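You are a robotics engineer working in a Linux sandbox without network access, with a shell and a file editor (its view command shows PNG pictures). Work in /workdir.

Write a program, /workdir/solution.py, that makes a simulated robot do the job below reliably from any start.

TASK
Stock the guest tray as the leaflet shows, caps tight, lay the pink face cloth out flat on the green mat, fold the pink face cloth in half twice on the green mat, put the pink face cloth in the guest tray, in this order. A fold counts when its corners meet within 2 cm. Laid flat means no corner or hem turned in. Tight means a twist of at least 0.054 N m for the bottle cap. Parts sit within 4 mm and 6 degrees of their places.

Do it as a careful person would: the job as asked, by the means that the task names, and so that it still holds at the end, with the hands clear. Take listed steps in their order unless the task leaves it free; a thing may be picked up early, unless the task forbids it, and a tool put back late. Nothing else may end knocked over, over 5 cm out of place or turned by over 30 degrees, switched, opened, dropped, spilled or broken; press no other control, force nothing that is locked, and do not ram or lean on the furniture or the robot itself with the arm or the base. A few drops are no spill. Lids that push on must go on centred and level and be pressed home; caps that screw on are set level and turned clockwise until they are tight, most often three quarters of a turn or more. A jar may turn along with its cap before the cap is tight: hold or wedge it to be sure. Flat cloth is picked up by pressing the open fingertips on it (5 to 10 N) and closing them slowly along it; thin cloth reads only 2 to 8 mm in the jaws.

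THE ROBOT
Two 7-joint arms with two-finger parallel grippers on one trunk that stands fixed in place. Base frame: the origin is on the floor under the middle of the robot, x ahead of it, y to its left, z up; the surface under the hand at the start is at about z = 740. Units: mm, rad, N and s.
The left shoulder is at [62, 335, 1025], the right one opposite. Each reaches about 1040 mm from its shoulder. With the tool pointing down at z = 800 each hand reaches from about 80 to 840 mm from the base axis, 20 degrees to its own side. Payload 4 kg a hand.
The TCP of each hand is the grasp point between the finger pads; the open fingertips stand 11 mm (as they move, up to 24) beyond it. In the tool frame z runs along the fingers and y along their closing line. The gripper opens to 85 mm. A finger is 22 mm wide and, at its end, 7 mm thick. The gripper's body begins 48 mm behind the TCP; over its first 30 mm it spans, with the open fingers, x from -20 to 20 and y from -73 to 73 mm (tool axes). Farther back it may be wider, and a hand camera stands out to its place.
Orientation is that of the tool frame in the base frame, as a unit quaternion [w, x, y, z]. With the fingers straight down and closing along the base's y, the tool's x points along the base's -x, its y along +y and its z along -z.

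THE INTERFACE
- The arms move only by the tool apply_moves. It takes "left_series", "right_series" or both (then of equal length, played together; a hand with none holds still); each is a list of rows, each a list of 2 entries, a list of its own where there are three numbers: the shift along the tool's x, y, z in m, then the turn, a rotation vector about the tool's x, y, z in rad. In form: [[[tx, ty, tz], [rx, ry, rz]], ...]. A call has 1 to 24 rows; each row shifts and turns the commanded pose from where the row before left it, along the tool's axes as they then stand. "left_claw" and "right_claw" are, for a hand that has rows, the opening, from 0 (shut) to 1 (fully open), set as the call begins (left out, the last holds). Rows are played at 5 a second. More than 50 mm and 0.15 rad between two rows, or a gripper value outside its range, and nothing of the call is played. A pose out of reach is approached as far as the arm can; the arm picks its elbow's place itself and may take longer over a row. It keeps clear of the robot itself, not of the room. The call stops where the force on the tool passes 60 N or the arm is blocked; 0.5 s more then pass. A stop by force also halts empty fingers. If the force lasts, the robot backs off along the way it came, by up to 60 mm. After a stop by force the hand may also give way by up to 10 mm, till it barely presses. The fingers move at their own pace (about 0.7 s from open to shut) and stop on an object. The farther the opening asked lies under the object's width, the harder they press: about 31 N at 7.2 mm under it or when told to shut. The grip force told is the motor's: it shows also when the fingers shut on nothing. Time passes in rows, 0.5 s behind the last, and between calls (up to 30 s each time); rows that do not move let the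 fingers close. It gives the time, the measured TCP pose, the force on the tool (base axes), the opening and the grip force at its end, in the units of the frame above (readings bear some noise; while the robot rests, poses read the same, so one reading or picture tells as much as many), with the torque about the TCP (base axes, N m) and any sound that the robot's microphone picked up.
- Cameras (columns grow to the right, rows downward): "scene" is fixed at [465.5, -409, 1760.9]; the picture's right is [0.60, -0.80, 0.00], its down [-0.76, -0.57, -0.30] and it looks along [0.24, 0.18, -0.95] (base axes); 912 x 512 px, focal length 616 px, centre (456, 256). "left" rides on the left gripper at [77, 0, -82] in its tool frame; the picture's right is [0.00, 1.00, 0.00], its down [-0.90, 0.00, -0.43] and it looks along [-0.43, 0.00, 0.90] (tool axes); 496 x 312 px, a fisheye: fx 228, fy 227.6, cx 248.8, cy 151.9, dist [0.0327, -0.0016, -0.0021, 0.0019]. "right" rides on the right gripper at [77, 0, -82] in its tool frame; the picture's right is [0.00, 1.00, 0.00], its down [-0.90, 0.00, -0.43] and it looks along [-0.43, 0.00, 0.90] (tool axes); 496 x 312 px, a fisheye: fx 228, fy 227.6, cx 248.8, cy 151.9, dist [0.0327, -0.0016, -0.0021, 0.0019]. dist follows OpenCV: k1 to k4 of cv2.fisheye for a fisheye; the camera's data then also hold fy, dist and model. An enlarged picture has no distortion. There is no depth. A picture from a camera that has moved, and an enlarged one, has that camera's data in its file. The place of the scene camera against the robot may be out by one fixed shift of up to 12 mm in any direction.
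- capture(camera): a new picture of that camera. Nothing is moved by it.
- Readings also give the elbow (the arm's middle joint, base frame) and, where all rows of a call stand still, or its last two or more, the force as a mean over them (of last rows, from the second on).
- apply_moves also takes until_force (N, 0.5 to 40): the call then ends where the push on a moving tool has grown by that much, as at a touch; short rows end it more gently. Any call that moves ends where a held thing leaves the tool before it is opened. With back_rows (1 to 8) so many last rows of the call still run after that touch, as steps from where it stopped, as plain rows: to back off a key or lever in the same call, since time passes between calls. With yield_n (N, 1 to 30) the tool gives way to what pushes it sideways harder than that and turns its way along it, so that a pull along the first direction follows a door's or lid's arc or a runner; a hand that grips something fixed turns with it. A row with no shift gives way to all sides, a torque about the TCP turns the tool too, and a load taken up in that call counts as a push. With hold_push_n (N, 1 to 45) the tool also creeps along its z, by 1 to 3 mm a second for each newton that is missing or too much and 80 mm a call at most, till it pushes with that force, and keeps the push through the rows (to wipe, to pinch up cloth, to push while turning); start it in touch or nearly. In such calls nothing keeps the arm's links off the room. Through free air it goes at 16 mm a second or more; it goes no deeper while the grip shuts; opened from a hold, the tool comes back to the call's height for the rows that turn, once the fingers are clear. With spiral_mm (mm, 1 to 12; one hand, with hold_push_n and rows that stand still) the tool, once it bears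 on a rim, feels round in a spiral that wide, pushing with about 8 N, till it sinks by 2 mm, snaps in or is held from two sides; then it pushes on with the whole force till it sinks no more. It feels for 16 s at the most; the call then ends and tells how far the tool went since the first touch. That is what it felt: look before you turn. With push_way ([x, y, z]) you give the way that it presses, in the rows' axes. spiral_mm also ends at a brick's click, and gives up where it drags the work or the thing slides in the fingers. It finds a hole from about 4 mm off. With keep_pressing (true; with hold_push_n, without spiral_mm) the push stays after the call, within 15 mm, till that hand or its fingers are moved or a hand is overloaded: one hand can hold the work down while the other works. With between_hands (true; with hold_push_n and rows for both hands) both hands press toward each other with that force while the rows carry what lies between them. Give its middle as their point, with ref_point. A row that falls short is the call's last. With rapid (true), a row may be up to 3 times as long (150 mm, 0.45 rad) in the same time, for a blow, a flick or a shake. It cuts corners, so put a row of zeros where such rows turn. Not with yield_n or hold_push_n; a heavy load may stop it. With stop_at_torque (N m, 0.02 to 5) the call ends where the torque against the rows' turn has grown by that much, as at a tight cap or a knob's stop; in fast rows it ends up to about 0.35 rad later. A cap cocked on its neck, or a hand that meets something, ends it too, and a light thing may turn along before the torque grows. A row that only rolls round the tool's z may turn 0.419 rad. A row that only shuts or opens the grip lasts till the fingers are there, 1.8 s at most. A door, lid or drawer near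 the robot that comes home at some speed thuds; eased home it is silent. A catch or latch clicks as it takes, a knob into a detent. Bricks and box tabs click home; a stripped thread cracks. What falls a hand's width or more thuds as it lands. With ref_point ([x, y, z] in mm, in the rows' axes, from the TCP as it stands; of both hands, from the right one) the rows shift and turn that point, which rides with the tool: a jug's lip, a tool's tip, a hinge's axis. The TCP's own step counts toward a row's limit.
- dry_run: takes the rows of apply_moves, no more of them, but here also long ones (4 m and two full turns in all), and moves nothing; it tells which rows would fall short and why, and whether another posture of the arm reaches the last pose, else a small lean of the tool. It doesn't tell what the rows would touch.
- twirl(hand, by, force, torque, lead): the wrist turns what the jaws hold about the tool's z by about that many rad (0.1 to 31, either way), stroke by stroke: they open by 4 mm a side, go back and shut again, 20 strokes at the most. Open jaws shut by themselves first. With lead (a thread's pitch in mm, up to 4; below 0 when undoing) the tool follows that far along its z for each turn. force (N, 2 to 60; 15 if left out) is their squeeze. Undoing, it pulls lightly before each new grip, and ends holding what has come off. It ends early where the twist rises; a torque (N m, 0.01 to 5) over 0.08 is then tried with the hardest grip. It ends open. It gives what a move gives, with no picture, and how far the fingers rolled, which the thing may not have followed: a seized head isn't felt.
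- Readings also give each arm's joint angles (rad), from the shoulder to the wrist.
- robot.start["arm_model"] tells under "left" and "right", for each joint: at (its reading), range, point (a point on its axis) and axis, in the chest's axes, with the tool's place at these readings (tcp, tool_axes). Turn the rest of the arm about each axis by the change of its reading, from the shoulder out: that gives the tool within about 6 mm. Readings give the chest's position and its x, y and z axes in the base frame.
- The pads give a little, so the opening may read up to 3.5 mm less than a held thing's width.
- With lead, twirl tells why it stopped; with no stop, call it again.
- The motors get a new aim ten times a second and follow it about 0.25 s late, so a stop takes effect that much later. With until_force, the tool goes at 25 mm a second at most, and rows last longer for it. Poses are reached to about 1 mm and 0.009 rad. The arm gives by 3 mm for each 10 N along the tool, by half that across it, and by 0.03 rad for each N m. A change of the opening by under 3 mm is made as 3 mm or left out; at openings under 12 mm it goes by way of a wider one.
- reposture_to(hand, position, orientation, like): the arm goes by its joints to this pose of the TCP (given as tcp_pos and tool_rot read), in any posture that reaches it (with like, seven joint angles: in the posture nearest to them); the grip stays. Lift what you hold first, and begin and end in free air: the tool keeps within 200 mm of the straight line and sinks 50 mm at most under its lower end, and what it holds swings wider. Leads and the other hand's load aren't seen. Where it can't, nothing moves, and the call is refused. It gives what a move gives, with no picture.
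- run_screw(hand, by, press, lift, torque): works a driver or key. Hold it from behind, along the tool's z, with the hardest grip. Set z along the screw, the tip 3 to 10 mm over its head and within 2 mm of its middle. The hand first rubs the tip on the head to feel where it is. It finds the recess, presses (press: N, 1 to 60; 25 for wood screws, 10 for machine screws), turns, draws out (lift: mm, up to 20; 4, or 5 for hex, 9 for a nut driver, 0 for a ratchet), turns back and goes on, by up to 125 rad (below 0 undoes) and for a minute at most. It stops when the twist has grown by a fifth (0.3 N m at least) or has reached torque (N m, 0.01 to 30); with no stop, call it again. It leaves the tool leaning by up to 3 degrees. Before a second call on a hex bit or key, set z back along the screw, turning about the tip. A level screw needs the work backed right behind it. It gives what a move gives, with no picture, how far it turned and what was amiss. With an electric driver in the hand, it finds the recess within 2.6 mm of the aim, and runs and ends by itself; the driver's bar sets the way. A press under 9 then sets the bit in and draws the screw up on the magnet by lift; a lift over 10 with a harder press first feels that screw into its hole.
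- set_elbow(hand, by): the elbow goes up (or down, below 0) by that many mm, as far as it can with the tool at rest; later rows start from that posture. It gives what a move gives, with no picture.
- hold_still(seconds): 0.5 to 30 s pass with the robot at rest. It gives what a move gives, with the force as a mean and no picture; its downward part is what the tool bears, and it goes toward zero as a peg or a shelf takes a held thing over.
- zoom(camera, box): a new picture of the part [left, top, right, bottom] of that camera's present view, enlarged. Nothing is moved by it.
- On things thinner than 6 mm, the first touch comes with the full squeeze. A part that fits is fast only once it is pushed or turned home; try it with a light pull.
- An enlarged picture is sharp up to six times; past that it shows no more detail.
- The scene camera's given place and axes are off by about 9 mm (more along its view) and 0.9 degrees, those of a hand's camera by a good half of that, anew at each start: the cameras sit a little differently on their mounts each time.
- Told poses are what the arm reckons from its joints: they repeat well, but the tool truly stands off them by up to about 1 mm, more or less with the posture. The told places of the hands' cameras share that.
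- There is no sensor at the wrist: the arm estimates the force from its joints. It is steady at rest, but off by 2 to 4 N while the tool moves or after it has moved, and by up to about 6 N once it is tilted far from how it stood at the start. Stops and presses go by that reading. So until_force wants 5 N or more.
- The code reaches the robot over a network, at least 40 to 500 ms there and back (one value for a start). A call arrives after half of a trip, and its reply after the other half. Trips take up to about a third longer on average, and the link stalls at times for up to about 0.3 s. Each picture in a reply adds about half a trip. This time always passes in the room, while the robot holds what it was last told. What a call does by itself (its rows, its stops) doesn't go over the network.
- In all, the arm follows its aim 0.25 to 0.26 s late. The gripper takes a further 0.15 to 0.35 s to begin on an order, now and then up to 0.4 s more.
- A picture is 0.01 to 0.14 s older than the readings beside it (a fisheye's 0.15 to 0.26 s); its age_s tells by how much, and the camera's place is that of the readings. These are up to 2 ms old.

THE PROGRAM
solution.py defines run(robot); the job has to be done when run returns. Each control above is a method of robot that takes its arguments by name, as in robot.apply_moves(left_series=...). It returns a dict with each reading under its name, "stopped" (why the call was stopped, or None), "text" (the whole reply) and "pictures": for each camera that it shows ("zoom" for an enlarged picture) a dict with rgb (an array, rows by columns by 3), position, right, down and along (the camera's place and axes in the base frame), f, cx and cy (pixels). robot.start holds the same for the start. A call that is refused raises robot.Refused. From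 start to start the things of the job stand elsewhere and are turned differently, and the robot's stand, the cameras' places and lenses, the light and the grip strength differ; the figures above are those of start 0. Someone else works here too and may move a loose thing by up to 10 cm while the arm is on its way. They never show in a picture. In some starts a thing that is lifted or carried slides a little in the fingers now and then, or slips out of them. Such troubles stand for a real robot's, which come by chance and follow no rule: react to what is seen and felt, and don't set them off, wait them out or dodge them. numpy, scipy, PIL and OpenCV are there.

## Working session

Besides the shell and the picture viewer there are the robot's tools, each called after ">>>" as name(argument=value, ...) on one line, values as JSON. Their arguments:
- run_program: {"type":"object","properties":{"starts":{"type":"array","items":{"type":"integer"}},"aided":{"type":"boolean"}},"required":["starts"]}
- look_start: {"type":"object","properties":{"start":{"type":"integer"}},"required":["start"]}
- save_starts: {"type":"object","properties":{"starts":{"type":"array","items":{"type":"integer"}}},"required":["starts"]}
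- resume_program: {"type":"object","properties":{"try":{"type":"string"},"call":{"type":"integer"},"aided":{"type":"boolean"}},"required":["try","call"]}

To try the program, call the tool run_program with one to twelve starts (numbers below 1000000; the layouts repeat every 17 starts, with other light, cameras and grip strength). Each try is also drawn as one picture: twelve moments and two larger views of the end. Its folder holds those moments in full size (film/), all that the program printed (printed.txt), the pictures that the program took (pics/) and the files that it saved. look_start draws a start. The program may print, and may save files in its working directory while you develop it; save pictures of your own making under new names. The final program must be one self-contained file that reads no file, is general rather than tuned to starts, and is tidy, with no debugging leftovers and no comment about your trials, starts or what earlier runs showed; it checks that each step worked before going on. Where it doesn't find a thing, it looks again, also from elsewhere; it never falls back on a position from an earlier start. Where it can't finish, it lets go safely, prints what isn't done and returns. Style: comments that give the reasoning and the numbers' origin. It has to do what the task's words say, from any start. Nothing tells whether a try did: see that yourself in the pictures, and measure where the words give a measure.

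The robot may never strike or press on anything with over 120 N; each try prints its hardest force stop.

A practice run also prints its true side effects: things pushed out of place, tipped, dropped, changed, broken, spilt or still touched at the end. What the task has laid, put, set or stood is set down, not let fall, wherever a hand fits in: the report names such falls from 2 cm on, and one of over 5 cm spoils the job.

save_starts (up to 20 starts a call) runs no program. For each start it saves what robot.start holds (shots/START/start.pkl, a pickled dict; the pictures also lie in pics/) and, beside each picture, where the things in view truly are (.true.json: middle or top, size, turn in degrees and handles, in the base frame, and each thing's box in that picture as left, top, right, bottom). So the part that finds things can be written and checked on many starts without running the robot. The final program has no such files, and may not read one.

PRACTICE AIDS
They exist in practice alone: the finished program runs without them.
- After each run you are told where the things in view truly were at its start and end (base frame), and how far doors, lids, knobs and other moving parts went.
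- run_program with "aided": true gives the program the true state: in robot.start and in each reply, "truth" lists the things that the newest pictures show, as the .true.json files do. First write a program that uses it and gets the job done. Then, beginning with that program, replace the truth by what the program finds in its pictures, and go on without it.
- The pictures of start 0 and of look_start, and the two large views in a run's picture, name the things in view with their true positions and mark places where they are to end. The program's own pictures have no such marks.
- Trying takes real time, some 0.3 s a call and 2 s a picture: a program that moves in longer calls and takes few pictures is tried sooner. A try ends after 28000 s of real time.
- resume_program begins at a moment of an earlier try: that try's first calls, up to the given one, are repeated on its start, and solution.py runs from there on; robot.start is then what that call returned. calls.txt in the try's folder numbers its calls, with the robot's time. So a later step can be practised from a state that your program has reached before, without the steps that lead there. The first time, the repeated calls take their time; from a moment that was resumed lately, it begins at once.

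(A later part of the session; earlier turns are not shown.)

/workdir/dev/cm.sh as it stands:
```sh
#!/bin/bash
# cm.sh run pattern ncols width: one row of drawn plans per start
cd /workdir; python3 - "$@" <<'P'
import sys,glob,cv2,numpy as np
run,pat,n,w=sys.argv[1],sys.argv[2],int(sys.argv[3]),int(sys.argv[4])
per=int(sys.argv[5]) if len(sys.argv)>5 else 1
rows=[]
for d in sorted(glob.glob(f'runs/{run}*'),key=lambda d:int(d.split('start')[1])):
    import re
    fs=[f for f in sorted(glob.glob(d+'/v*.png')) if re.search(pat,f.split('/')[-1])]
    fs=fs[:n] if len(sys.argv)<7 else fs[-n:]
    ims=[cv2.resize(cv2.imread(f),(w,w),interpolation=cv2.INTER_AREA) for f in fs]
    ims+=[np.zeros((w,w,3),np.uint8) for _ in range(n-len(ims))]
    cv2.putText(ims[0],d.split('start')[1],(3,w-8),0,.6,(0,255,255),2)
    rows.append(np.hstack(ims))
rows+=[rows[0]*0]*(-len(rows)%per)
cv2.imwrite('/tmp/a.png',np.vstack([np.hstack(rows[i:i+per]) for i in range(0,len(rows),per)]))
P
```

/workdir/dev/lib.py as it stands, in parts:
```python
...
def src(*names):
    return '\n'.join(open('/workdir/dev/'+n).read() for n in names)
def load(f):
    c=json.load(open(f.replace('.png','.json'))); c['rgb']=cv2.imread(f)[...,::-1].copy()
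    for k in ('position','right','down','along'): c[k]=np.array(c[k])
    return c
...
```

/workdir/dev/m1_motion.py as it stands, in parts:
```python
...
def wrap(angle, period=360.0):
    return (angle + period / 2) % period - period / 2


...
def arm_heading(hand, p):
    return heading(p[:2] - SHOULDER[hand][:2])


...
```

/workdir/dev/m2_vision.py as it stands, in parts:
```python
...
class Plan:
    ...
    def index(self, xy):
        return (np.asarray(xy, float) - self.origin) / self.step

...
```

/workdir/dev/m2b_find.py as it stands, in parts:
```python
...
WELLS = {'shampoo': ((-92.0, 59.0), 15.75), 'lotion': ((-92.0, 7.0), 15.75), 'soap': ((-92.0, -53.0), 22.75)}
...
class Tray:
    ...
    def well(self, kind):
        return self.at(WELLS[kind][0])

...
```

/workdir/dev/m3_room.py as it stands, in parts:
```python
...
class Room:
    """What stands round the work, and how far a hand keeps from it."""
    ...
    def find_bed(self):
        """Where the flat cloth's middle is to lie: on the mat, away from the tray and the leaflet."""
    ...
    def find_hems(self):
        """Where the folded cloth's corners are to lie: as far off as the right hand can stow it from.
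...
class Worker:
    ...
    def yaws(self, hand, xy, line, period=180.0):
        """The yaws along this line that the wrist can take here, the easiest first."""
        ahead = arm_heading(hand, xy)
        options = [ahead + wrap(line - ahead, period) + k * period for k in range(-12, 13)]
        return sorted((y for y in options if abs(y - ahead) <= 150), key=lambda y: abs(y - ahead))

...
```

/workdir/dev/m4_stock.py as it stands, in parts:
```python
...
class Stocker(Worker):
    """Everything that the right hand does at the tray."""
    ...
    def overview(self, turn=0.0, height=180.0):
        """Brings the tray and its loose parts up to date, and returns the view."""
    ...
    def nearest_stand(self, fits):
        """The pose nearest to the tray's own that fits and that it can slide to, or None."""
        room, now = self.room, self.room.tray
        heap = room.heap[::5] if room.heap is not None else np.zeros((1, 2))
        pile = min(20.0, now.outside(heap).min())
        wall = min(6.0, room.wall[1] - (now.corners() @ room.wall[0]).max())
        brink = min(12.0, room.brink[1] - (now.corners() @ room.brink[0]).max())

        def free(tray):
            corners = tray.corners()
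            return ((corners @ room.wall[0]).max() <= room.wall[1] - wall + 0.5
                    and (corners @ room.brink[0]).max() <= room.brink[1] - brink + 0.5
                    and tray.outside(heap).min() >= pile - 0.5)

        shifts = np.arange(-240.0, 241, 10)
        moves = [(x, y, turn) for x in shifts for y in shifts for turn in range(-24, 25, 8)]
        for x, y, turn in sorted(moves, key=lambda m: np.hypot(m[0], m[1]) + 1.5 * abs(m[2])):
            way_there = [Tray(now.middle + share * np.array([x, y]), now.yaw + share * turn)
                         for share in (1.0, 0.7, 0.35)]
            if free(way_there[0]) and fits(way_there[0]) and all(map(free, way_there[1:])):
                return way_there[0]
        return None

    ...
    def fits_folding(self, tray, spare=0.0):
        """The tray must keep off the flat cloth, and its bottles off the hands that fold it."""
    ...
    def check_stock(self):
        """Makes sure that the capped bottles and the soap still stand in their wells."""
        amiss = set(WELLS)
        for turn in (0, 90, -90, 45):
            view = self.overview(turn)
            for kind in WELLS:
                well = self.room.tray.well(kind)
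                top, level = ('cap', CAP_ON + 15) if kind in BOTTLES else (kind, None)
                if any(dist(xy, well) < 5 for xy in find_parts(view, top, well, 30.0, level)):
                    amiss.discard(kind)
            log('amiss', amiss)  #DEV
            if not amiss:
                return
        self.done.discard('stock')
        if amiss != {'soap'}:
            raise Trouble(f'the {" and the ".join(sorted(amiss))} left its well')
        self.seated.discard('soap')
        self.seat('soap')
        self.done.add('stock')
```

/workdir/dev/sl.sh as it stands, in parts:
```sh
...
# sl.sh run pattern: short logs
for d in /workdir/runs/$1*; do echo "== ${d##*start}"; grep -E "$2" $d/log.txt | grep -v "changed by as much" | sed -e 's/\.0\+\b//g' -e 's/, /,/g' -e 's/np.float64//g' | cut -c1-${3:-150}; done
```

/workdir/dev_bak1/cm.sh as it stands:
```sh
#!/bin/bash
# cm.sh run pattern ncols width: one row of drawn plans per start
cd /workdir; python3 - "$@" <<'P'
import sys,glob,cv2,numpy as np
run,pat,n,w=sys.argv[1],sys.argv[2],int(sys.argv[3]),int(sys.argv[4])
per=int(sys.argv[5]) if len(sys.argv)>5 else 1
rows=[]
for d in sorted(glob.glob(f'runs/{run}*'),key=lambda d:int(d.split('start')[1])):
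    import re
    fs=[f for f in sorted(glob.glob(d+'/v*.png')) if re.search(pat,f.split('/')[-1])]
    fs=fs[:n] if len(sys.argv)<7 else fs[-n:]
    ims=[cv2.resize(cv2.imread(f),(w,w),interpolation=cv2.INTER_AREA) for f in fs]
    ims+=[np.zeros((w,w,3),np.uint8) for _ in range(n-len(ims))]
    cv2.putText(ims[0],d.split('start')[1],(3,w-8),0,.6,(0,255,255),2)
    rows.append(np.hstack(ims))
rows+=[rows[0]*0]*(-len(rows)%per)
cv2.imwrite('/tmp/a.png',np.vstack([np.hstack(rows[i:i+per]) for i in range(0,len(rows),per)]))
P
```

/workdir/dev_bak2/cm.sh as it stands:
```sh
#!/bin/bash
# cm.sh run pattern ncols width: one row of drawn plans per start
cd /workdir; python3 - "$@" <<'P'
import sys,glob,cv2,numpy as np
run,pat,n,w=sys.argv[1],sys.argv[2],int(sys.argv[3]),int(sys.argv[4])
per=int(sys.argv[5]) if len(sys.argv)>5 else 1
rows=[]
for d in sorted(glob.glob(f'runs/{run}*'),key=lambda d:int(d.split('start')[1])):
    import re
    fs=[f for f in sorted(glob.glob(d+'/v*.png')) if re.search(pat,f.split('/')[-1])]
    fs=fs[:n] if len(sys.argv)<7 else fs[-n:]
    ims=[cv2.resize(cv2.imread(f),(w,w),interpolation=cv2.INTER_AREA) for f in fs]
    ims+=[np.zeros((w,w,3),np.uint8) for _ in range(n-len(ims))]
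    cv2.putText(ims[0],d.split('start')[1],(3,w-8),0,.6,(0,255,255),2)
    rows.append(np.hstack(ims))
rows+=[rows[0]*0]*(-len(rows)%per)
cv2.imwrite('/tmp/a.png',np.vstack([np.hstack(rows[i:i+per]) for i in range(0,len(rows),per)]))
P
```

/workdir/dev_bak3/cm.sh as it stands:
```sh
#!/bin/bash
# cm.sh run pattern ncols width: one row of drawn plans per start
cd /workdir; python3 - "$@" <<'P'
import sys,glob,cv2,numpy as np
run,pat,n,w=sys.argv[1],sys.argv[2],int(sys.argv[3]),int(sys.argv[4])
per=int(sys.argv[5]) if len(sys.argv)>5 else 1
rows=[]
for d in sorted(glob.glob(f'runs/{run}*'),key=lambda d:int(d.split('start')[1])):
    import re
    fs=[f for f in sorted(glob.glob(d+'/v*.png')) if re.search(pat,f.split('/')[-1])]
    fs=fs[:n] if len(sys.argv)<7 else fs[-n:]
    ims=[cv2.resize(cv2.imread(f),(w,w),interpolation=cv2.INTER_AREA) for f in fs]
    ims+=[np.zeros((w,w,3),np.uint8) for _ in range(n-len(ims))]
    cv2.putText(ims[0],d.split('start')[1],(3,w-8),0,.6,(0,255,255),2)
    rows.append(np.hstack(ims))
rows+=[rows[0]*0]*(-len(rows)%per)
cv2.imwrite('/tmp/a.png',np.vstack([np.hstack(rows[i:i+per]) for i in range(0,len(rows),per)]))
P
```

```bash
cd /workdir; bash dev/cm.sh 054 cloth 12 160
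```

```text
(no output)
```

View /workdir/runs/054_start274/film.png

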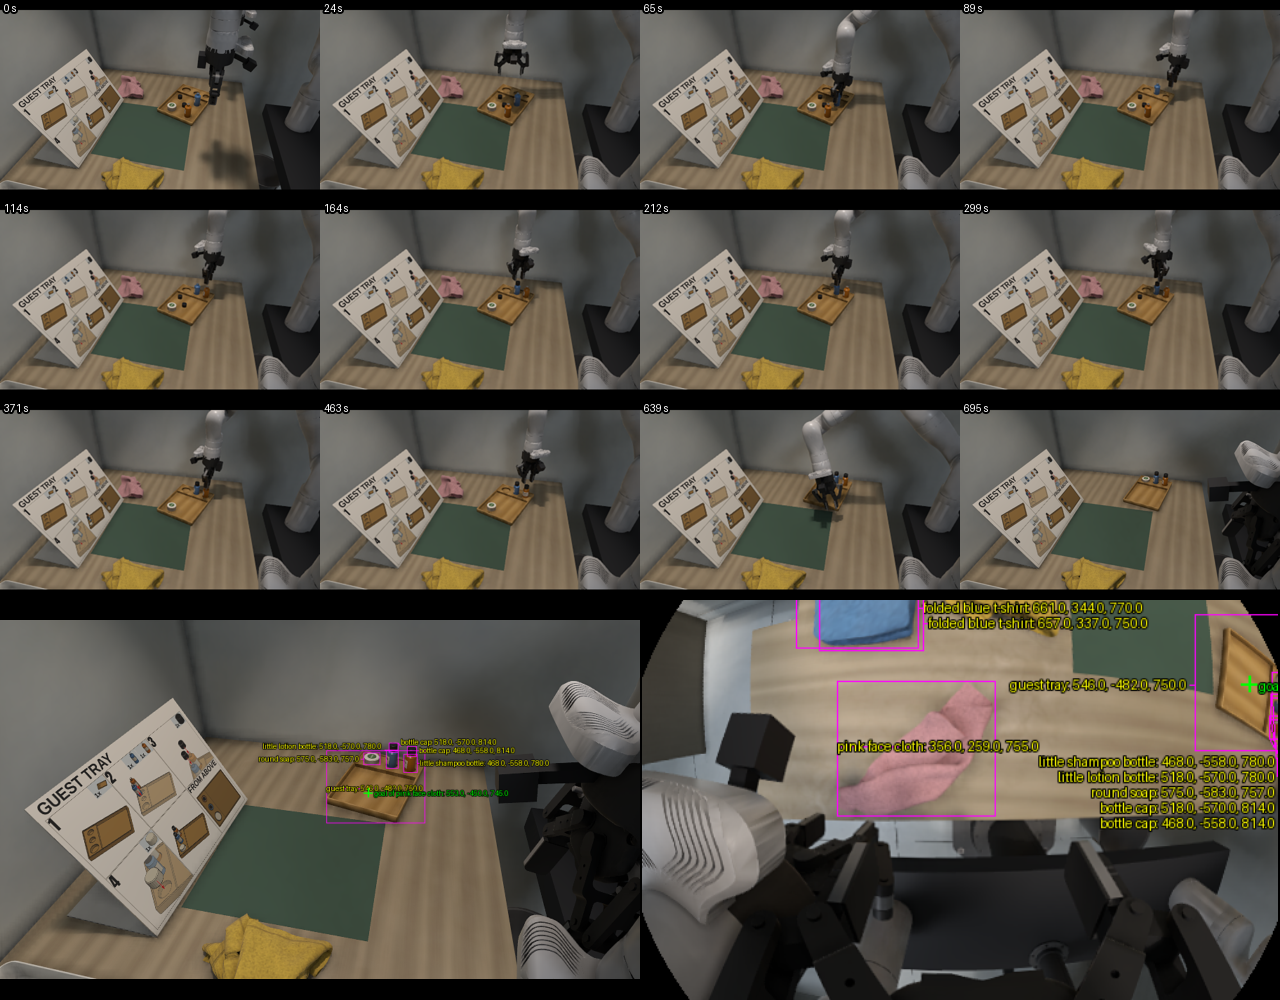

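```bash
cd /workdir; awk -F'[/\\]]' '$2>600' runs/054_start274/trace.txt | sed -e 's/, /,/g' -e 's/\.0\b//g' | cut -c1-200 | head -48; ls runs/054_start274/pics | tail -12; ls runs/054_start274/v*
```

```text
[886/602.2] apply r [674.1,-225.5,788.9,136.8,-8.5,8.3] F [-0.4,-0.3,0.5] Tz 0.05 w 39.6 0 E [436,-360,1211]  
[891/606.5] apply l [591.5,-64.8,789.6,-114.1,-4.9,-10.8] F [-0.7,0.1,1.8] Tz 0.02 w 40 0 E [364,133,1239]  
[899/609.4] apply l [591.5,-64.8,745.6,-114.1,-4.8,-10.9] F [-2,-0.7,1.6] Tz 0.01 w 40 0.4 E [372,125,1219] {'until_force': 12} 
[899/609.4] apply r [674.5,-225,745.5,136.8,-8.5,8.3] F [-0.1,0.1,1.3] Tz 0.2 w 40 0 E [446,-361,1191] {'until_force': 12} 
[905/610.8] apply l [591.7,-65.4,743.1,-114.1,-4.4,-10.9] F [-2.3,0.5,4] Tz 0.02 w 40 0.3 E [372,125,1219] {'hold_push_n': 7} 
[905/610.8] apply r [674.6,-225.1,743.1,136.8,-8.2,8.4] F [0,-0.1,5] Tz 0.16 w 40 0.6 E [445,-362,1191] {'hold_push_n': 7} 
[916/612.5] apply l [592.5,-66.3,744.6,-114,-4.7,-11.1] F [-2,1.9,7.9] Tz -0.03 w 3.2 21.8 E [373,126,1218] {'hold_push_n': 7} 
[916/612.5] apply r [675.7,-223.2,744.5,136.9,-8.1,8.5] F [0,0.4,7.1] Tz 0.03 w 4.8 21.9 E [446,-360,1190] {'hold_push_n': 7} 
[928/614.2] apply l [590.4,-65.9,769.3,-114,-4.9,-11] F [-2,1.7,-2.2] Tz -0.05 w 3.2 21.4 E [367,130,1231]  
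[928/614.2] apply r [673.9,-224.2,768.7,136.8,-8.6,8.3] F [1.3,-0.6,-1.9] Tz -0.11 w 4.4 21.6 E [441,-360,1201]  
[964/619.7] apply l [824.7,-76.4,1049.4,-90.1,28.6,-28.5] F [-2.3,-0.9,-4.3] Tz 0.18 w 2.8 21.9 E [381,185,1255]  
[964/619.7] apply r [823.9,-248.9,1049.9,90.3,22.1,16.8] F [-0.1,0.2,-1.4] Tz 0.19 w 4.4 21.8 E [394,-370,1277]  
[975/622] apply l [824,-60.2,1050.2,-90.3,28.4,-29.2] F [-1.2,-3.3,-2.1] Tz 0.17 w 2.8 21.8 E [375,192,1267] {'until_force': 5} ["stopped in row 7 (left hand): the force on the tool changed by as much
[975/622] apply r [823.7,-265.5,1049.8,90.2,21.6,17.2] F [1.4,2.2,0.1] Tz 0.27 w 4.4 21.6 E [398,-378,1271] {'until_force': 5} 
[983/624.3] apply l [869.3,-62.5,1014.1,-89.9,34.8,-23.8] F [-1.6,-1.2,-5.4] Tz 0.23 w 2.8 21.6 E [391,170,1230]  
[983/624.3] apply r [869.4,-261.2,1015.3,90,26.4,16.4] F [-0.8,0.6,-0.9] Tz 0.06 w 4.4 21.7 E [413,-373,1249]  
[992/625.9] apply l [869.2,-62.4,1014.1,-89.8,34.8,-23.7] F [-1.7,-1.6,-5.5] Tz 0.19 w 2.8 21.2 E [391,170,1230]  
[992/625.9] apply r [869.1,-261.3,1015.6,90,26.4,16.4] F [-0.7,0.5,-0.9] Tz 0.1 w 4.4 21.7 E [413,-374,1249]  
[1021/631.3] apply l [509.1,-63.8,753.1,-89.9,-19.9,-15] F [2.5,1.8,2.9] Tz 0.02 w 2.8 21.7 E [375,129,1218]  
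[1021/631.3] apply r [510.6,-261.5,751.7,89.5,-19.5,14.8] F [-0.1,1.2,0.1] Tz 0.07 w 4.4 21.8 E [396,-414,1263]  
[1030/633.3] apply l [509.3,-63.6,753.3,-89.9,-19.9,-15] F [1.7,3,2.3] Tz -0.03 w 29.7 0.1 E [375,129,1218]  
[1030/633.3] apply r [510.4,-261.2,752.1,90,-19.8,14.9] F [-0.8,0.2,0.6] Tz 0.02 w 29.9 0 E [396,-415,1263]  
[1037/635.2] apply l [509.3,-64.2,813.4,-89.9,-19.9,-15] F [1.5,0.6,-0.7] Tz -0.09 w 29.9 0.2 E [361,139,1248]  
[1037/635.2] apply r [510.8,-260.6,811.3,90,-19.7,14.9] F [-1.1,0.3,-2.6] Tz -0.13 w 30.4 0 E [373,-413,1294]  
[1054/638.8] apply l [329.4,290.4,970.7,-8.4,-0,-0.3] F [-1.3,-1.3,-1.1] Tz 0 w 29.9 0.1 E [54,348,1445]  
[1060/642.7] apply r [639.8,-161.4,1098.8,0,14.3,0] F [-0.3,0.6,-0.6] Tz -0.08 w 85.1 0 E [262,-264,1388]  
[1060/643.6] apply r [640,-161.4,1098.5,-0,14.3,-0.1] F [-0.2,0.7,-0.7] Tz -0.09 w 85.1 0.1 E [263,-264,1387]  
[1063/645] apply r [639.9,-161.3,1098.6,-0,14.3,0] F [-0.2,0.8,-0.7] Tz -0.08 w 85.1 0 E [263,-264,1387]  
[1064/646] apply r [639.9,-161.3,1098.6,-0,14.3,0] F [-0.2,0.7,-0.7] Tz -0.11 w 85.1 0.1 E [263,-264,1387]  
[1068/649.8] apply r [719.2,-460.3,1100.3,-0,14.3,0] F [0,-0.3,-0.5] Tz 0.02 w 85.1 0 E [344,-398,1327]  
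[1069/651.5] apply r [719.7,-461.3,1099.3,-0,14.3,0] F [-0.2,-0.3,0] Tz 0.01 w 85.1 0.2 E [345,-399,1327]  
[1073/654.5] apply r [439.3,-310.5,1098.4,-0.1,14.2,-0.4] F [0.3,-0.6,-0.1] Tz 0.06 w 85.1 0 E [44,-335,1445]  
[1074/655.5] apply r [439.4,-310.7,1098.4,-0,14.1,-0.2] F [0.1,-0.7,0] Tz 0.07 w 85.1 0.1 E [45,-335,1445]  
[1078/658.8] apply r [540.9,40.2,1097.7,-0.1,14.1,-0.5] F [0.2,-0.1,0.8] Tz 0.12 w 85.1 0.1 E [255,-192,1371]  
[1079/659.7] apply r [540.6,39.5,1097.4,-0,14.1,-0.3] F [0.3,-0.4,0.4] Tz 0.18 w 85.1 0 E [255,-193,1371]  
[1086/665.4] apply r [359,181.9,1082.9,-0.2,13,-0] F [-0.2,-4.7,-0.1] Tz 0.29 w 84.4 0.1 E [197,-117,1361]  ['right hand out of reach,approached as far as the arm can: row 22 (row 22: the arm would me
[1087/666.4] set_e r [359,182.2,1082.7,-0.2,13,-0] F [-0.4,-4.7,0.1] Tz 0.28 w 84.9 0.1 E [197,-117,1361] {'by': 150} ['right hand out of reach,approached as far as the arm can: row 1']
[1090/669.9] apply r [466.2,-285.6,932.3,-0,0.6,-0.1] F [-0.4,0.1,-0.7] Tz 0.06 w 85.1 0.1 E [197,-347,1422]  
[1094/673.1] apply r [357.4,181.7,1083.8,-0.1,12.9,-0.2] F [-0.2,-3.9,-0.2] Tz 0.1 w 84.4 0.1 E [196,-115,1360]  ['right hand out of reach,approached as far as the arm can: row 12 (row 12: the arm wou
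[1096/674.8] set_e r [357.8,181.3,1083.6,-0,12.9,0] F [-0.4,-3,-0.1] Tz 0.09 w 84.9 0 E [166,-107,1366] {'by': 150} ['right hand out of reach,approached as far as the arm can: row 1']
[1099/678.2] apply r [466.8,-285.1,930.5,0.1,0.5,0.1] F [-1.7,-0.1,-0.9] Tz 0.11 w 85.1 0 E [194,-309,1423]  
[1102/681.4] apply r [357.7,181.9,1084.7,-0.2,12.7,0.1] F [0.5,-4.7,-0.2] Tz 0.17 w 84.9 0 E [166,-107,1366]  ['right hand out of reach,approached as far as the arm can: row 12 (row 12: the arm would 
[1103/682.5] set_e r [357.6,182.1,1084.9,-0.2,12.7,0.2] F [0.7,-4.9,-0.3] Tz 0.16 w 84.4 0 E [166,-107,1366] {'by': 150} ['right hand out of reach,approached as far as the arm can: row 1']
[1106/685.9] apply r [467.4,-285.8,933.2,0.2,0.7,0.1] F [-1.4,-0.8,-1.3] Tz 0 w 85.1 0.1 E [192,-309,1424]  
[1109/689.2] apply r [359.7,182.3,1082.5,-0.3,12.6,-0] F [-0.6,-6.2,0] Tz 0.18 w 84.4 0 E [170,-107,1364]  ['right hand out of reach,approached as far as the arm can: row 12 (row 12: the arm would mee
[1110/690.3] set_e r [359.9,182.5,1082.6,-0.3,12.6,-0] F [-0.5,-5.7,0.3] Tz 0.16 w 84.4 0 E [171,-106,1364] {'by': 150} ['right hand out of reach,approached as far as the arm can: row 1']
[1111/692.1] apply l [329.7,291.1,971.1,-8.3,-0.2,-0.8] F [-2.5,1.9,1.6] Tz -0.12 w 42.1 0 E [54,347,1445]  
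[1112/693] apply l [329.7,291.1,971.1,-8.3,-0.2,-0.8] F [-2.6,1.8,1.4] Tz -0.12 w 42.1 0 E [54,347,1445]  
406_zoom.json
406_zoom.png
426_zoom.json
426_zoom.png
429_zoom.json
429_zoom.png
432_zoom.json
432_zoom.png
435_zoom.json
435_zoom.png
438_zoom.json
438_zoom.png
runs/054_start274/v001_counter.png
runs/054_start274/v002_counter.png
runs/054_start274/v003_mat.png
runs/054_start274/v004_cloth.png
runs/054_start274/v005_cloth.png
```

```bash
cd /workdir; tail -8 runs/054_start275/log.txt | cut -c1-200; python3 - <<'E'
import pickle,glob
print(glob.glob('runs/054_start275/*'))
E
```

```text
tray [511.2, -358.3] 304.47 0.78 [([509.0, -359.0, 750.0], -55.0)]
{'soap': [[78.0, -41.0]]}
 sight soap [0.7, 0.1]
  ! 496.50 ["stopped in row 11 (right hand): the force on the tool changed by as much as was asked; the commanded pose now lies on the row's line, as far along as the tool got"]
 lowered [0.1, 1.0, 0.1, -0.0, 0.1, 0.4]
 sight soap [-0.9, 0.5]
tray [511.1, -358.2] 304.53 0.71 [([509.0, -359.0, 750.0], -55.0)]
{}
['runs/054_start275/v003_mat.png', 'runs/054_start275/log.txt', 'runs/054_start275/film', 'runs/054_start275/calls.txt', 'runs/054_start275/solution.py', 'runs/054_start275/trace.txt', 'runs/054_start275/v002_counter.png', 'runs/054_start275/printed.txt', 'runs/054_start275/v001_counter.png', 'runs/054_start275/pics', 'runs/054_start275/film.png']
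```

View /tmp/a.png

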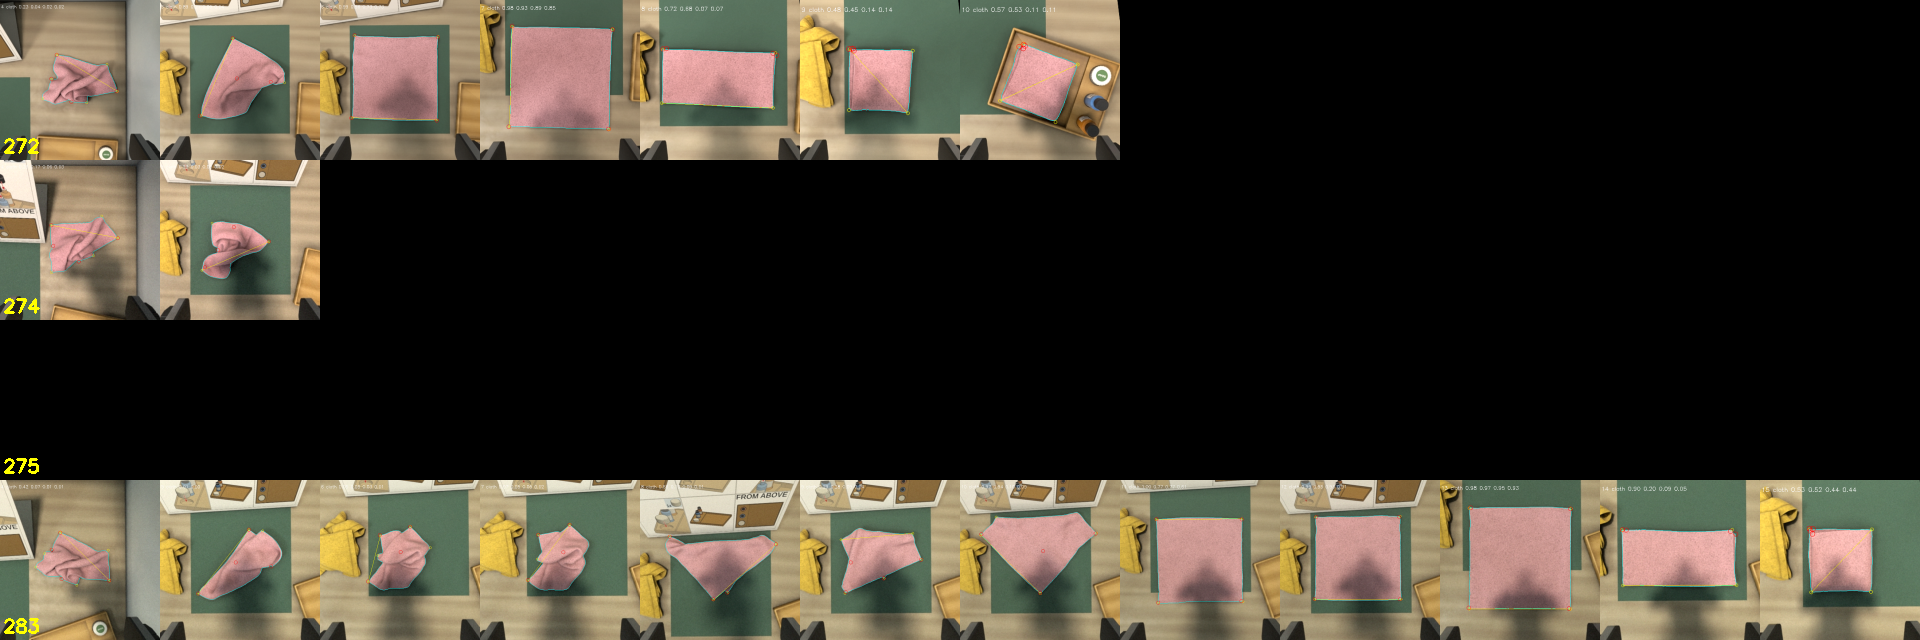

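```bash
cd /workdir; python3 - <<'E'
import cv2,numpy as np,glob
fs=sorted(glob.glob('runs/054_start274/pics/*.png'))[-6:]
ims=[cv2.resize(cv2.imread(f),(400,400)) for f in fs]
for im,f in zip(ims,fs): cv2.putText(im,f[-12:],(5,20),0,.6,(0,255,255),2)
cv2.imwrite('/tmp/a.png',np.vstack([np.hstack(ims[:3]),np.hstack(ims[3:])]))
E
grep -n "^C " runs/054_start274/log.txt; ls runs/054_start274/film runs/046*/mark_flat*; tail -45 runs/054_start274/calls.txt | cut -c1-150 | head -30
```

```text
52:C 568.70 [803.0, -455.0, 743.0] [[77.0, -127.0, 0.0], [119.0, 89.0, 1.0], [52.0, 83.0, 2.0]] spread 220.05
57:C 595.80 [656.0, -91.0, 743.0] [[75.0, -51.0, 3.0], [28.0, -165.0, 4.0], [-56.0, 43.0, 36.0]] spread 224.32
runs/046_start241/mark_flat_544.pkl
runs/046_start242/mark_flat_497.pkl
runs/046_start242/mark_flat_719.pkl
runs/046_start242/mark_flat_910.pkl
runs/046_start243/mark_flat_697.pkl
runs/046_start244/mark_flat_560.pkl

runs/054_start274/film:
00_0s.png
01_24s.png
02_65s.png
03_89s.png
04_114s.png
05_164s.png
06_212s.png
07_299s.png
08_371s.png
09_463s.png
10_639s.png
11_695s.png
361 599.3 s apply_moves
362 602.2 s apply_moves
363 606.5 s apply_moves
364 609.4 s apply_moves
365 610.8 s apply_moves
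366 612.5 s apply_moves
367 614.2 s apply_moves
368 619.7 s apply_moves
369 622.0 s apply_moves
370 624.3 s apply_moves
371 625.9 s apply_moves
372 631.3 s apply_moves
373 633.3 s apply_moves
374 635.2 s apply_moves
375 638.8 s apply_moves
376 642.7 s apply_moves
377 643.6 s apply_moves
378 643.9 s zoom
379 645.0 s apply_moves
380 646.0 s apply_moves
381 646.2 s zoom
382 649.8 s apply_moves
383 651.5 s apply_moves
384 651.7 s zoom
385 654.5 s apply_moves
386 655.5 s apply_moves
387 655.8 s zoom
388 658.8 s apply_moves
389 659.7 s apply_moves
390 660.0 s zoom
```

View /tmp/a.png

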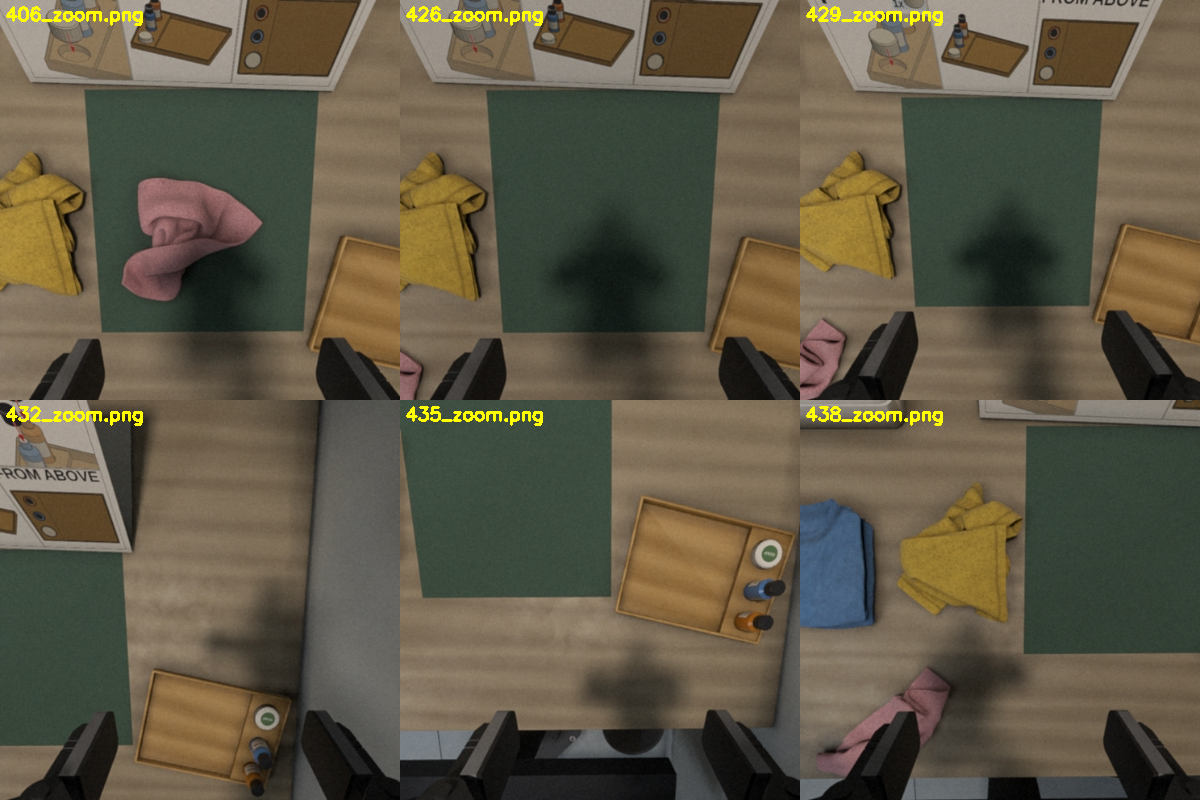

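```bash
cd /workdir; sed -e 's/\.0\+\b//g' -e 's/, /,/g' -e 's/np.float64//g' runs/054_start283/log.txt | grep -v "changed by as much" | sed -n '1,/MARK flat/p' | cut -c1-130 | grep -v "^tray"; echo; for d in runs/054*; do grep -E "inspect" $d/log.txt | wc -l; done
```

```text
fix [-21,3,28,6,-4,-1] 21 0.11
  ! 41.40 ['right hand out of reach,approached as far as the arm can: row 1']
  ! 47.60 ['right hand out of reach,approached as far as the arm can: row 1']
{'shampoo': [[83,46],[53,24]],'lotion': [[-15,47]],'soap': [[79,-41]],'cap': [[29,-0],[-20,-50]]}
slide [0,80] 0
{'shampoo': [[82,46],[53,23]],'lotion': [[-16,47]],'soap': [[79,-41]],'cap': [[-20,-50],[28,-0]]}
{'shampoo': [[82,46],[53,24]],'lotion': [[-16,47]],'soap': [[79,-40]],'cap': [[-20,-50],[28,0]]}
 sight lotion [0.4,0.7]
 lowered [0.3,0.1,-0.2,0,0,-0.1]
 sight lotion [-0.6,0.8]
{'shampoo': [[82,46],[53,23]],'soap': [[79,-41]],'cap': [[28,-0],[-20,-50]]}
 sight shampoo [-0,1.8]
  ! 164.60 ['the right tool went since the first touch: [-1.4,0.1,0]']
 lowered [-0.7,0.3,3.1,-0.9,0.5,-0.3]
{'shampoo': [[80,49],[51,25]],'soap': [[78,-41]],'cap': [[-20,-50],[27,0]]}
 sight shampoo [-0.1,1.4]
 lowered [0.5,0.7,-0.2,0.2,-0.2,-0]
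 sight shampoo [-1.1,0.3]
{'soap': [[78,-41]],'cap': [[-20,-50],[27,0]]}
 sight lotion [-1.8,0.2]
 sight cap [0.2,0.3]
 lowered [-0,0.2,0.2,-0.2,0.1,0]
 inspect 4 [-0.4,-0.6,825.6] 34.63 [(124,780,0),(124,818,0)]
 inspect 4 [1.6,-0.6,823.1] 31.93 [(122,780,0),(-144,816,0)]
 inspect 4 [0.3,-0,821.1] 30.22 [(120,780,0),(-50,814,0)]
 inspect 4 [0.5,0.3,821] 148.86 [(-121,780,0),(58,814,0)]
 inspect 4 [-0.1,0.4,821] 35.67 [(125,780,0),(-55,814,0)]
{'soap': [[78,-41]],'cap': [[28,0]]}
 sight shampoo [-2,0.7]
 sight cap [0,1.1]
 lowered [0.4,0.5,-1.4,-0,0.3,0.2]
 inspect 4 [-0.3,-0.5,825.5] 39.98 [(129,780,0),(124,818,0)]
 inspect 4 [1.7,-1,823.3] 36.04 [(125,780,0),(-146,816,0)]
 inspect 4 [0.3,-0.2,821.2] 33 [(123,780,0),(-55,814,0)]
 inspect 4 [0.5,0.5,821.1] 148.35 [(-122,780,0),(53,814,0)]
 inspect 4 [-1.3,0.2,821] 34.98 [(125,780,0),(-60,814,0)]
{'soap': [[78,-41]]}
 sight soap [0.9,0.2]
 lowered [0.9,-0.7,1.2,-0.1,0.2,0.1]
 sight soap [-0.5,-1.3]
{}
slide [0,-80] -16
{}
MARK flat 705.70

10
10
10
10
```

```bash
cd /workdir; python3 - <<'E'
import cv2,numpy as np,glob
fs=sorted(glob.glob('runs/054_start272/pics/*.png'))[-3:]
ims=[cv2.resize(cv2.imread(f),(520,520)) for f in fs]
for im,f in zip(ims,fs): cv2.putText(im,f[-12:],(5,20),0,.6,(0,255,255),2)
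cv2.imwrite('/tmp/a.png',np.hstack(ims))
E
cat dev/lib.py; cat dev/st.py; cat dev/e_stow2.py | head -30
```

```text
import sys, json, glob, pickle, os
import numpy as np, cv2
def src(*names):
    return '\n'.join(open('/workdir/dev/'+n).read() for n in names)
def load(f):
    c=json.load(open(f.replace('.png','.json'))); c['rgb']=cv2.imread(f)[...,::-1].copy()
    for k in ('position','right','down','along'): c[k]=np.array(c[k])
    return c
def start_truth(s):
    return json.load(open(f'/workdir/shots/{s%17}/pics/000_scene.true.json'))['things']
def tile(ims,cols,path='/tmp/a.png',size=None):
    ims=[np.clip(i,0,255).astype(np.uint8) for i in ims]
    ims=[np.dstack([i]*3) if i.ndim==2 else i for i in ims]
    if size: ims=[cv2.resize(i,size,interpolation=cv2.INTER_AREA) for i in ims]
    ims+= [ims[0]*0]*(-len(ims)%cols)
    cv2.imwrite(path,np.vstack([np.hstack(ims[k:k+cols]) for k in range(0,len(ims),cols)])[...,::-1])
# st.py file... : embeds marks in dev/states.py and prints the calls to resume at
import sys,pickle,base64,os
sts=[pickle.load(open(f,'rb')) for f in sys.argv[1:]]
open('/workdir/dev/states.py','w').write('STATES=%r\n'%base64.b64encode(pickle.dumps(sts)))
for f,s in zip(sys.argv[1:],sts):
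    c=[l.split() for l in open(os.path.dirname(f)+'/calls.txt')]
    k=[x for x in c if abs(float(x[1])-s['clock'])<0.06 and x[3] not in('zoom','capture')]
    print(f,k)
def side(w, tag, at, half=60):
    if tag[0] in 'wph' or not PICS and tag != 'free': return
    lens = w.eyes.lens('left'); u = lens.pixel(at); k = 228 * half / dist(at, lens.place)
    box = [int(max(0, u[0] - 1.4 * k)), int(max(0, u[1] - k)), int(min(496, u[0] + 1.4 * k)), int(min(312, u[1] + k))]
    r = w.arms.robot.zoom(camera='left', box=box); note_truth(r)
    im = cv2.resize(r['pictures']['zoom']['rgb'], (448, 320)); _n[0] += 1
    cv2.putText(im, tag, (3, 20), 0, .6, (255, 255, 255), 1); cv2.imwrite(f'v{_n[0]:03d}_snap.png', im[..., ::-1])
    c = true_corners()
    if c.any(): st(w, tag, c)
def st(w, tag, c):
    c = c[ORDER]; F = np.column_stack([way(90), way(0)])
    d = np.linalg.norm(c[:, None, :2] - c[:, :2], axis=2); m = w.arms.measured('right')
    log('X', tag, np.round((c[1:, :2] - c[0, :2]) @ F).astype(int).tolist(), 'z', (c[:, 2] - 740).astype(int).tolist(), 'spread', round(d.max()), 'w', w.arms.width('right'), 'tip', np.round((c[0, :2] - m[:2]) @ F).astype(int).tolist(), round(m[2] - 740))
def grip(w, shape, W=54., aside=10., thick=14., gap=4., press=7, step=8, path=((-75, 145), (-40, 85), (12, 32), (37, 19)), keep=0.0, rel='old', push=4, wide=54, pics=True):
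    global PICS; PICS = pics
    arms, box = w.arms, shape.box(w.ahead())
    along = unit(box[2] - box[1]); inward = perp(along); out = -inward
    if pics: arms.go('left', pose(box[2] + (-25, 190), TABLE + 50, -90, 66 * way(-90)), opening=85)
    spot = (box[1] + box[2]) / 2 + aside * along
    at = np.append(box[2] + 25 * inward - 20 * along, TABLE + 25)
    tilt = np.degrees(np.arcsin(thick / W))
    poses, lack = w.stance({'right': pose(spot + inward * (W / 2 - gap), TABLE + thick / 2, heading(along), tilt * inward)}, W, swivel=6.0)
    log('X side', lack, poses['right'][3:])
    w.travel('right', shifted(poses['right'], z=45), W)
    w.press_on(poses); side(w, 'press', at)
    ws = np.arange(W - step, 13, -step)
    for i, width in enumerate(ws):
        arms.play({'right': [shifted(arms.aim['right'], step / 2 * inward)] * 2}, width, hold_push_n=press)
        if i in (len(ws) // 2, len(ws) - 1): side(w, f'w{width}', at)
    arms.stay(['right'], 2, opening=0, hold_push_n=press); side(w, 'shut', at)
```

View /tmp/a.png

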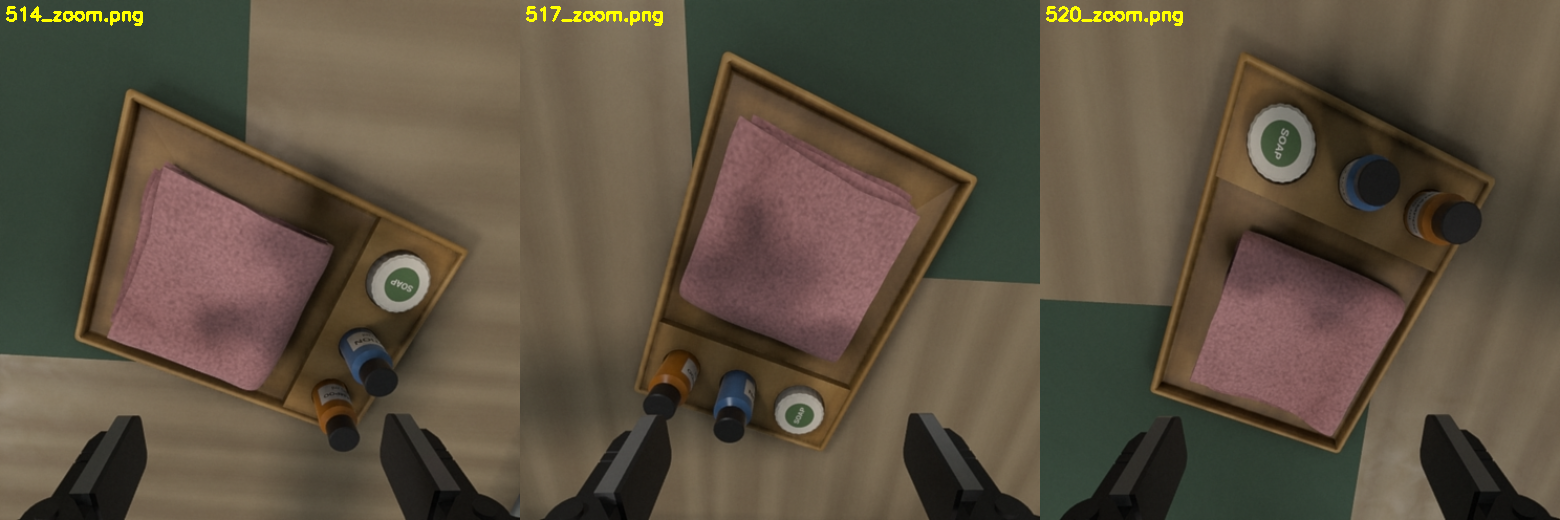

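```bash
cd /workdir; cp -r dev dev_bak4; python3 - <<'E'
s=open('dev/m4_stock.py').read()
s=s.replace("for turn in range(-24, 25, 8)]","for turn in range(-48, 49, 8)]")
old=s[s.index("        amiss = set(WELLS)\n"):s.index("            for kind in WELLS:\n                well = self.room.tray.well(kind)\n                top")]
new='''        amiss, tray = set(WELLS), self.room.tray
        # The caps' tops are clearest with the camera over the wells' end.
        for yaw in sorted(self.yaws('right', tray.middle, tray.yaw, 45.0), key=lambda y: abs(wrap(y - tray.yaw - 180)))[:4]:
            view = self.overview(yaw - arm_heading('right', tray.middle))
'''
s=s.replace(old,new)
open('dev/m4_stock.py','w').write(s)
E
cat > /tmp/t5.py <<'E'
import sys,time; sys.path.insert(0,'/workdir/dev')
from lib import *
exec(src('m1_motion.py','m2_vision.py','m2b_find.py','m2c_shape.py','m3_room.py','m4_stock.py'))
seen={}
for f in sorted(glob.glob('/workdir/runs/0*/mark_flat*.pkl')):
    seen.setdefault(os.path.dirname(f),f)
for d,f in list(seen.items())[-40:]:
    st=pickle.load(open(f,'rb')); s=int(d.split('start')[1])
    w=Stocker.__new__(Stocker); w.room=r=Room()
    r.__dict__.update({k: (Tray(v[1], v[2]) if isinstance(v, tuple) and isinstance(v[0], str) else v) for k, v in st['room'].items()})
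    if st['home']: r.tray=Tray(*st['home'])
    if r.heap is None: continue
    r.bed=r.find_bed(); r.hems=r.find_hems(); t0=time.time()
    n=None if w.fits_folding(r.tray) else w.nearest_stand(lambda t:w.fits_folding(t,8.))
    print(d[14:],s%17,w.fits_folding(r.tray),n and ((n.middle-r.tray.middle).round().tolist(),round(n.yaw-r.tray.yaw)),round(time.time()-t0,1))
E
python3 /tmp/t5.py; python3 /tmp/t4.py | cut -d' ' -f1,10-
```

```text
032_start104 2 False ([-30.0, -100.0], 8) 0.2
032_start210 6 False ([0.0, -40.0], 40) 0.2
032_start216 12 False ([0.0, -20.0], 0) 0.0
032_start219 15 False ([0.0, -60.0], 0) 0.1
046_start241 3 False ([0.0, -80.0], 32) 0.4
046_start242 4 True None 0.0
046_start243 5 False ([0.0, -120.0], 0) 0.3
046_start244 6 False ([-30.0, -50.0], 32) 0.3
054_start272 0 False ([0.0, -130.0], 16) 0.7
054_start274 2 False ([0.0, -100.0], 8) 0.4
054_start283 11 True None 0.0
0 slide 135 ['-', ([0.0, -130.0], 8.0)] 0.8
1 slide 135 ['-', ([0.0, 0.0], -16.0)] 0.1
2 slide 165 ['-', ([0.0, -100.0], 8.0)] 0.4
3 slide 135 ['-', ([0.0, -80.0], 32.0)] 0.5
4 slide 135 ['-', '-'] 0.0
5 slide 115 ['-', ([0.0, -120.0], 0.0)] 0.4
6 slide 135 ['-', ([-10.0, -50.0], 32.0)] 0.4
7 slide 115 ['-', ([0.0, -120.0], 0.0)] 0.5
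8 slide 135 ['-', '-'] 0.0
9 slide 135 ['-', ([0.0, -70.0], 0.0)] 0.2
10 slide 135 [([0.0, 50.0], 0.0), ([0.0, -80.0], 0.0)] 0.3
11 slide 150 [([0.0, 80.0], 0.0), ([0.0, -70.0], -24.0)] 0.5
12 slide 135 ['-', ([0.0, -20.0], 0.0)] 0.1
13 slide 135 ['-', ([0.0, -40.0], -24.0)] 0.2
14 slide 135 ['-', ([0.0, -40.0], 16.0)] 0.1
15 slide 100 ['-', ([0.0, -60.0], 0.0)] 0.1
16 slide 135 ['-', ([0.0, -20.0], -24.0)] 0.1
```

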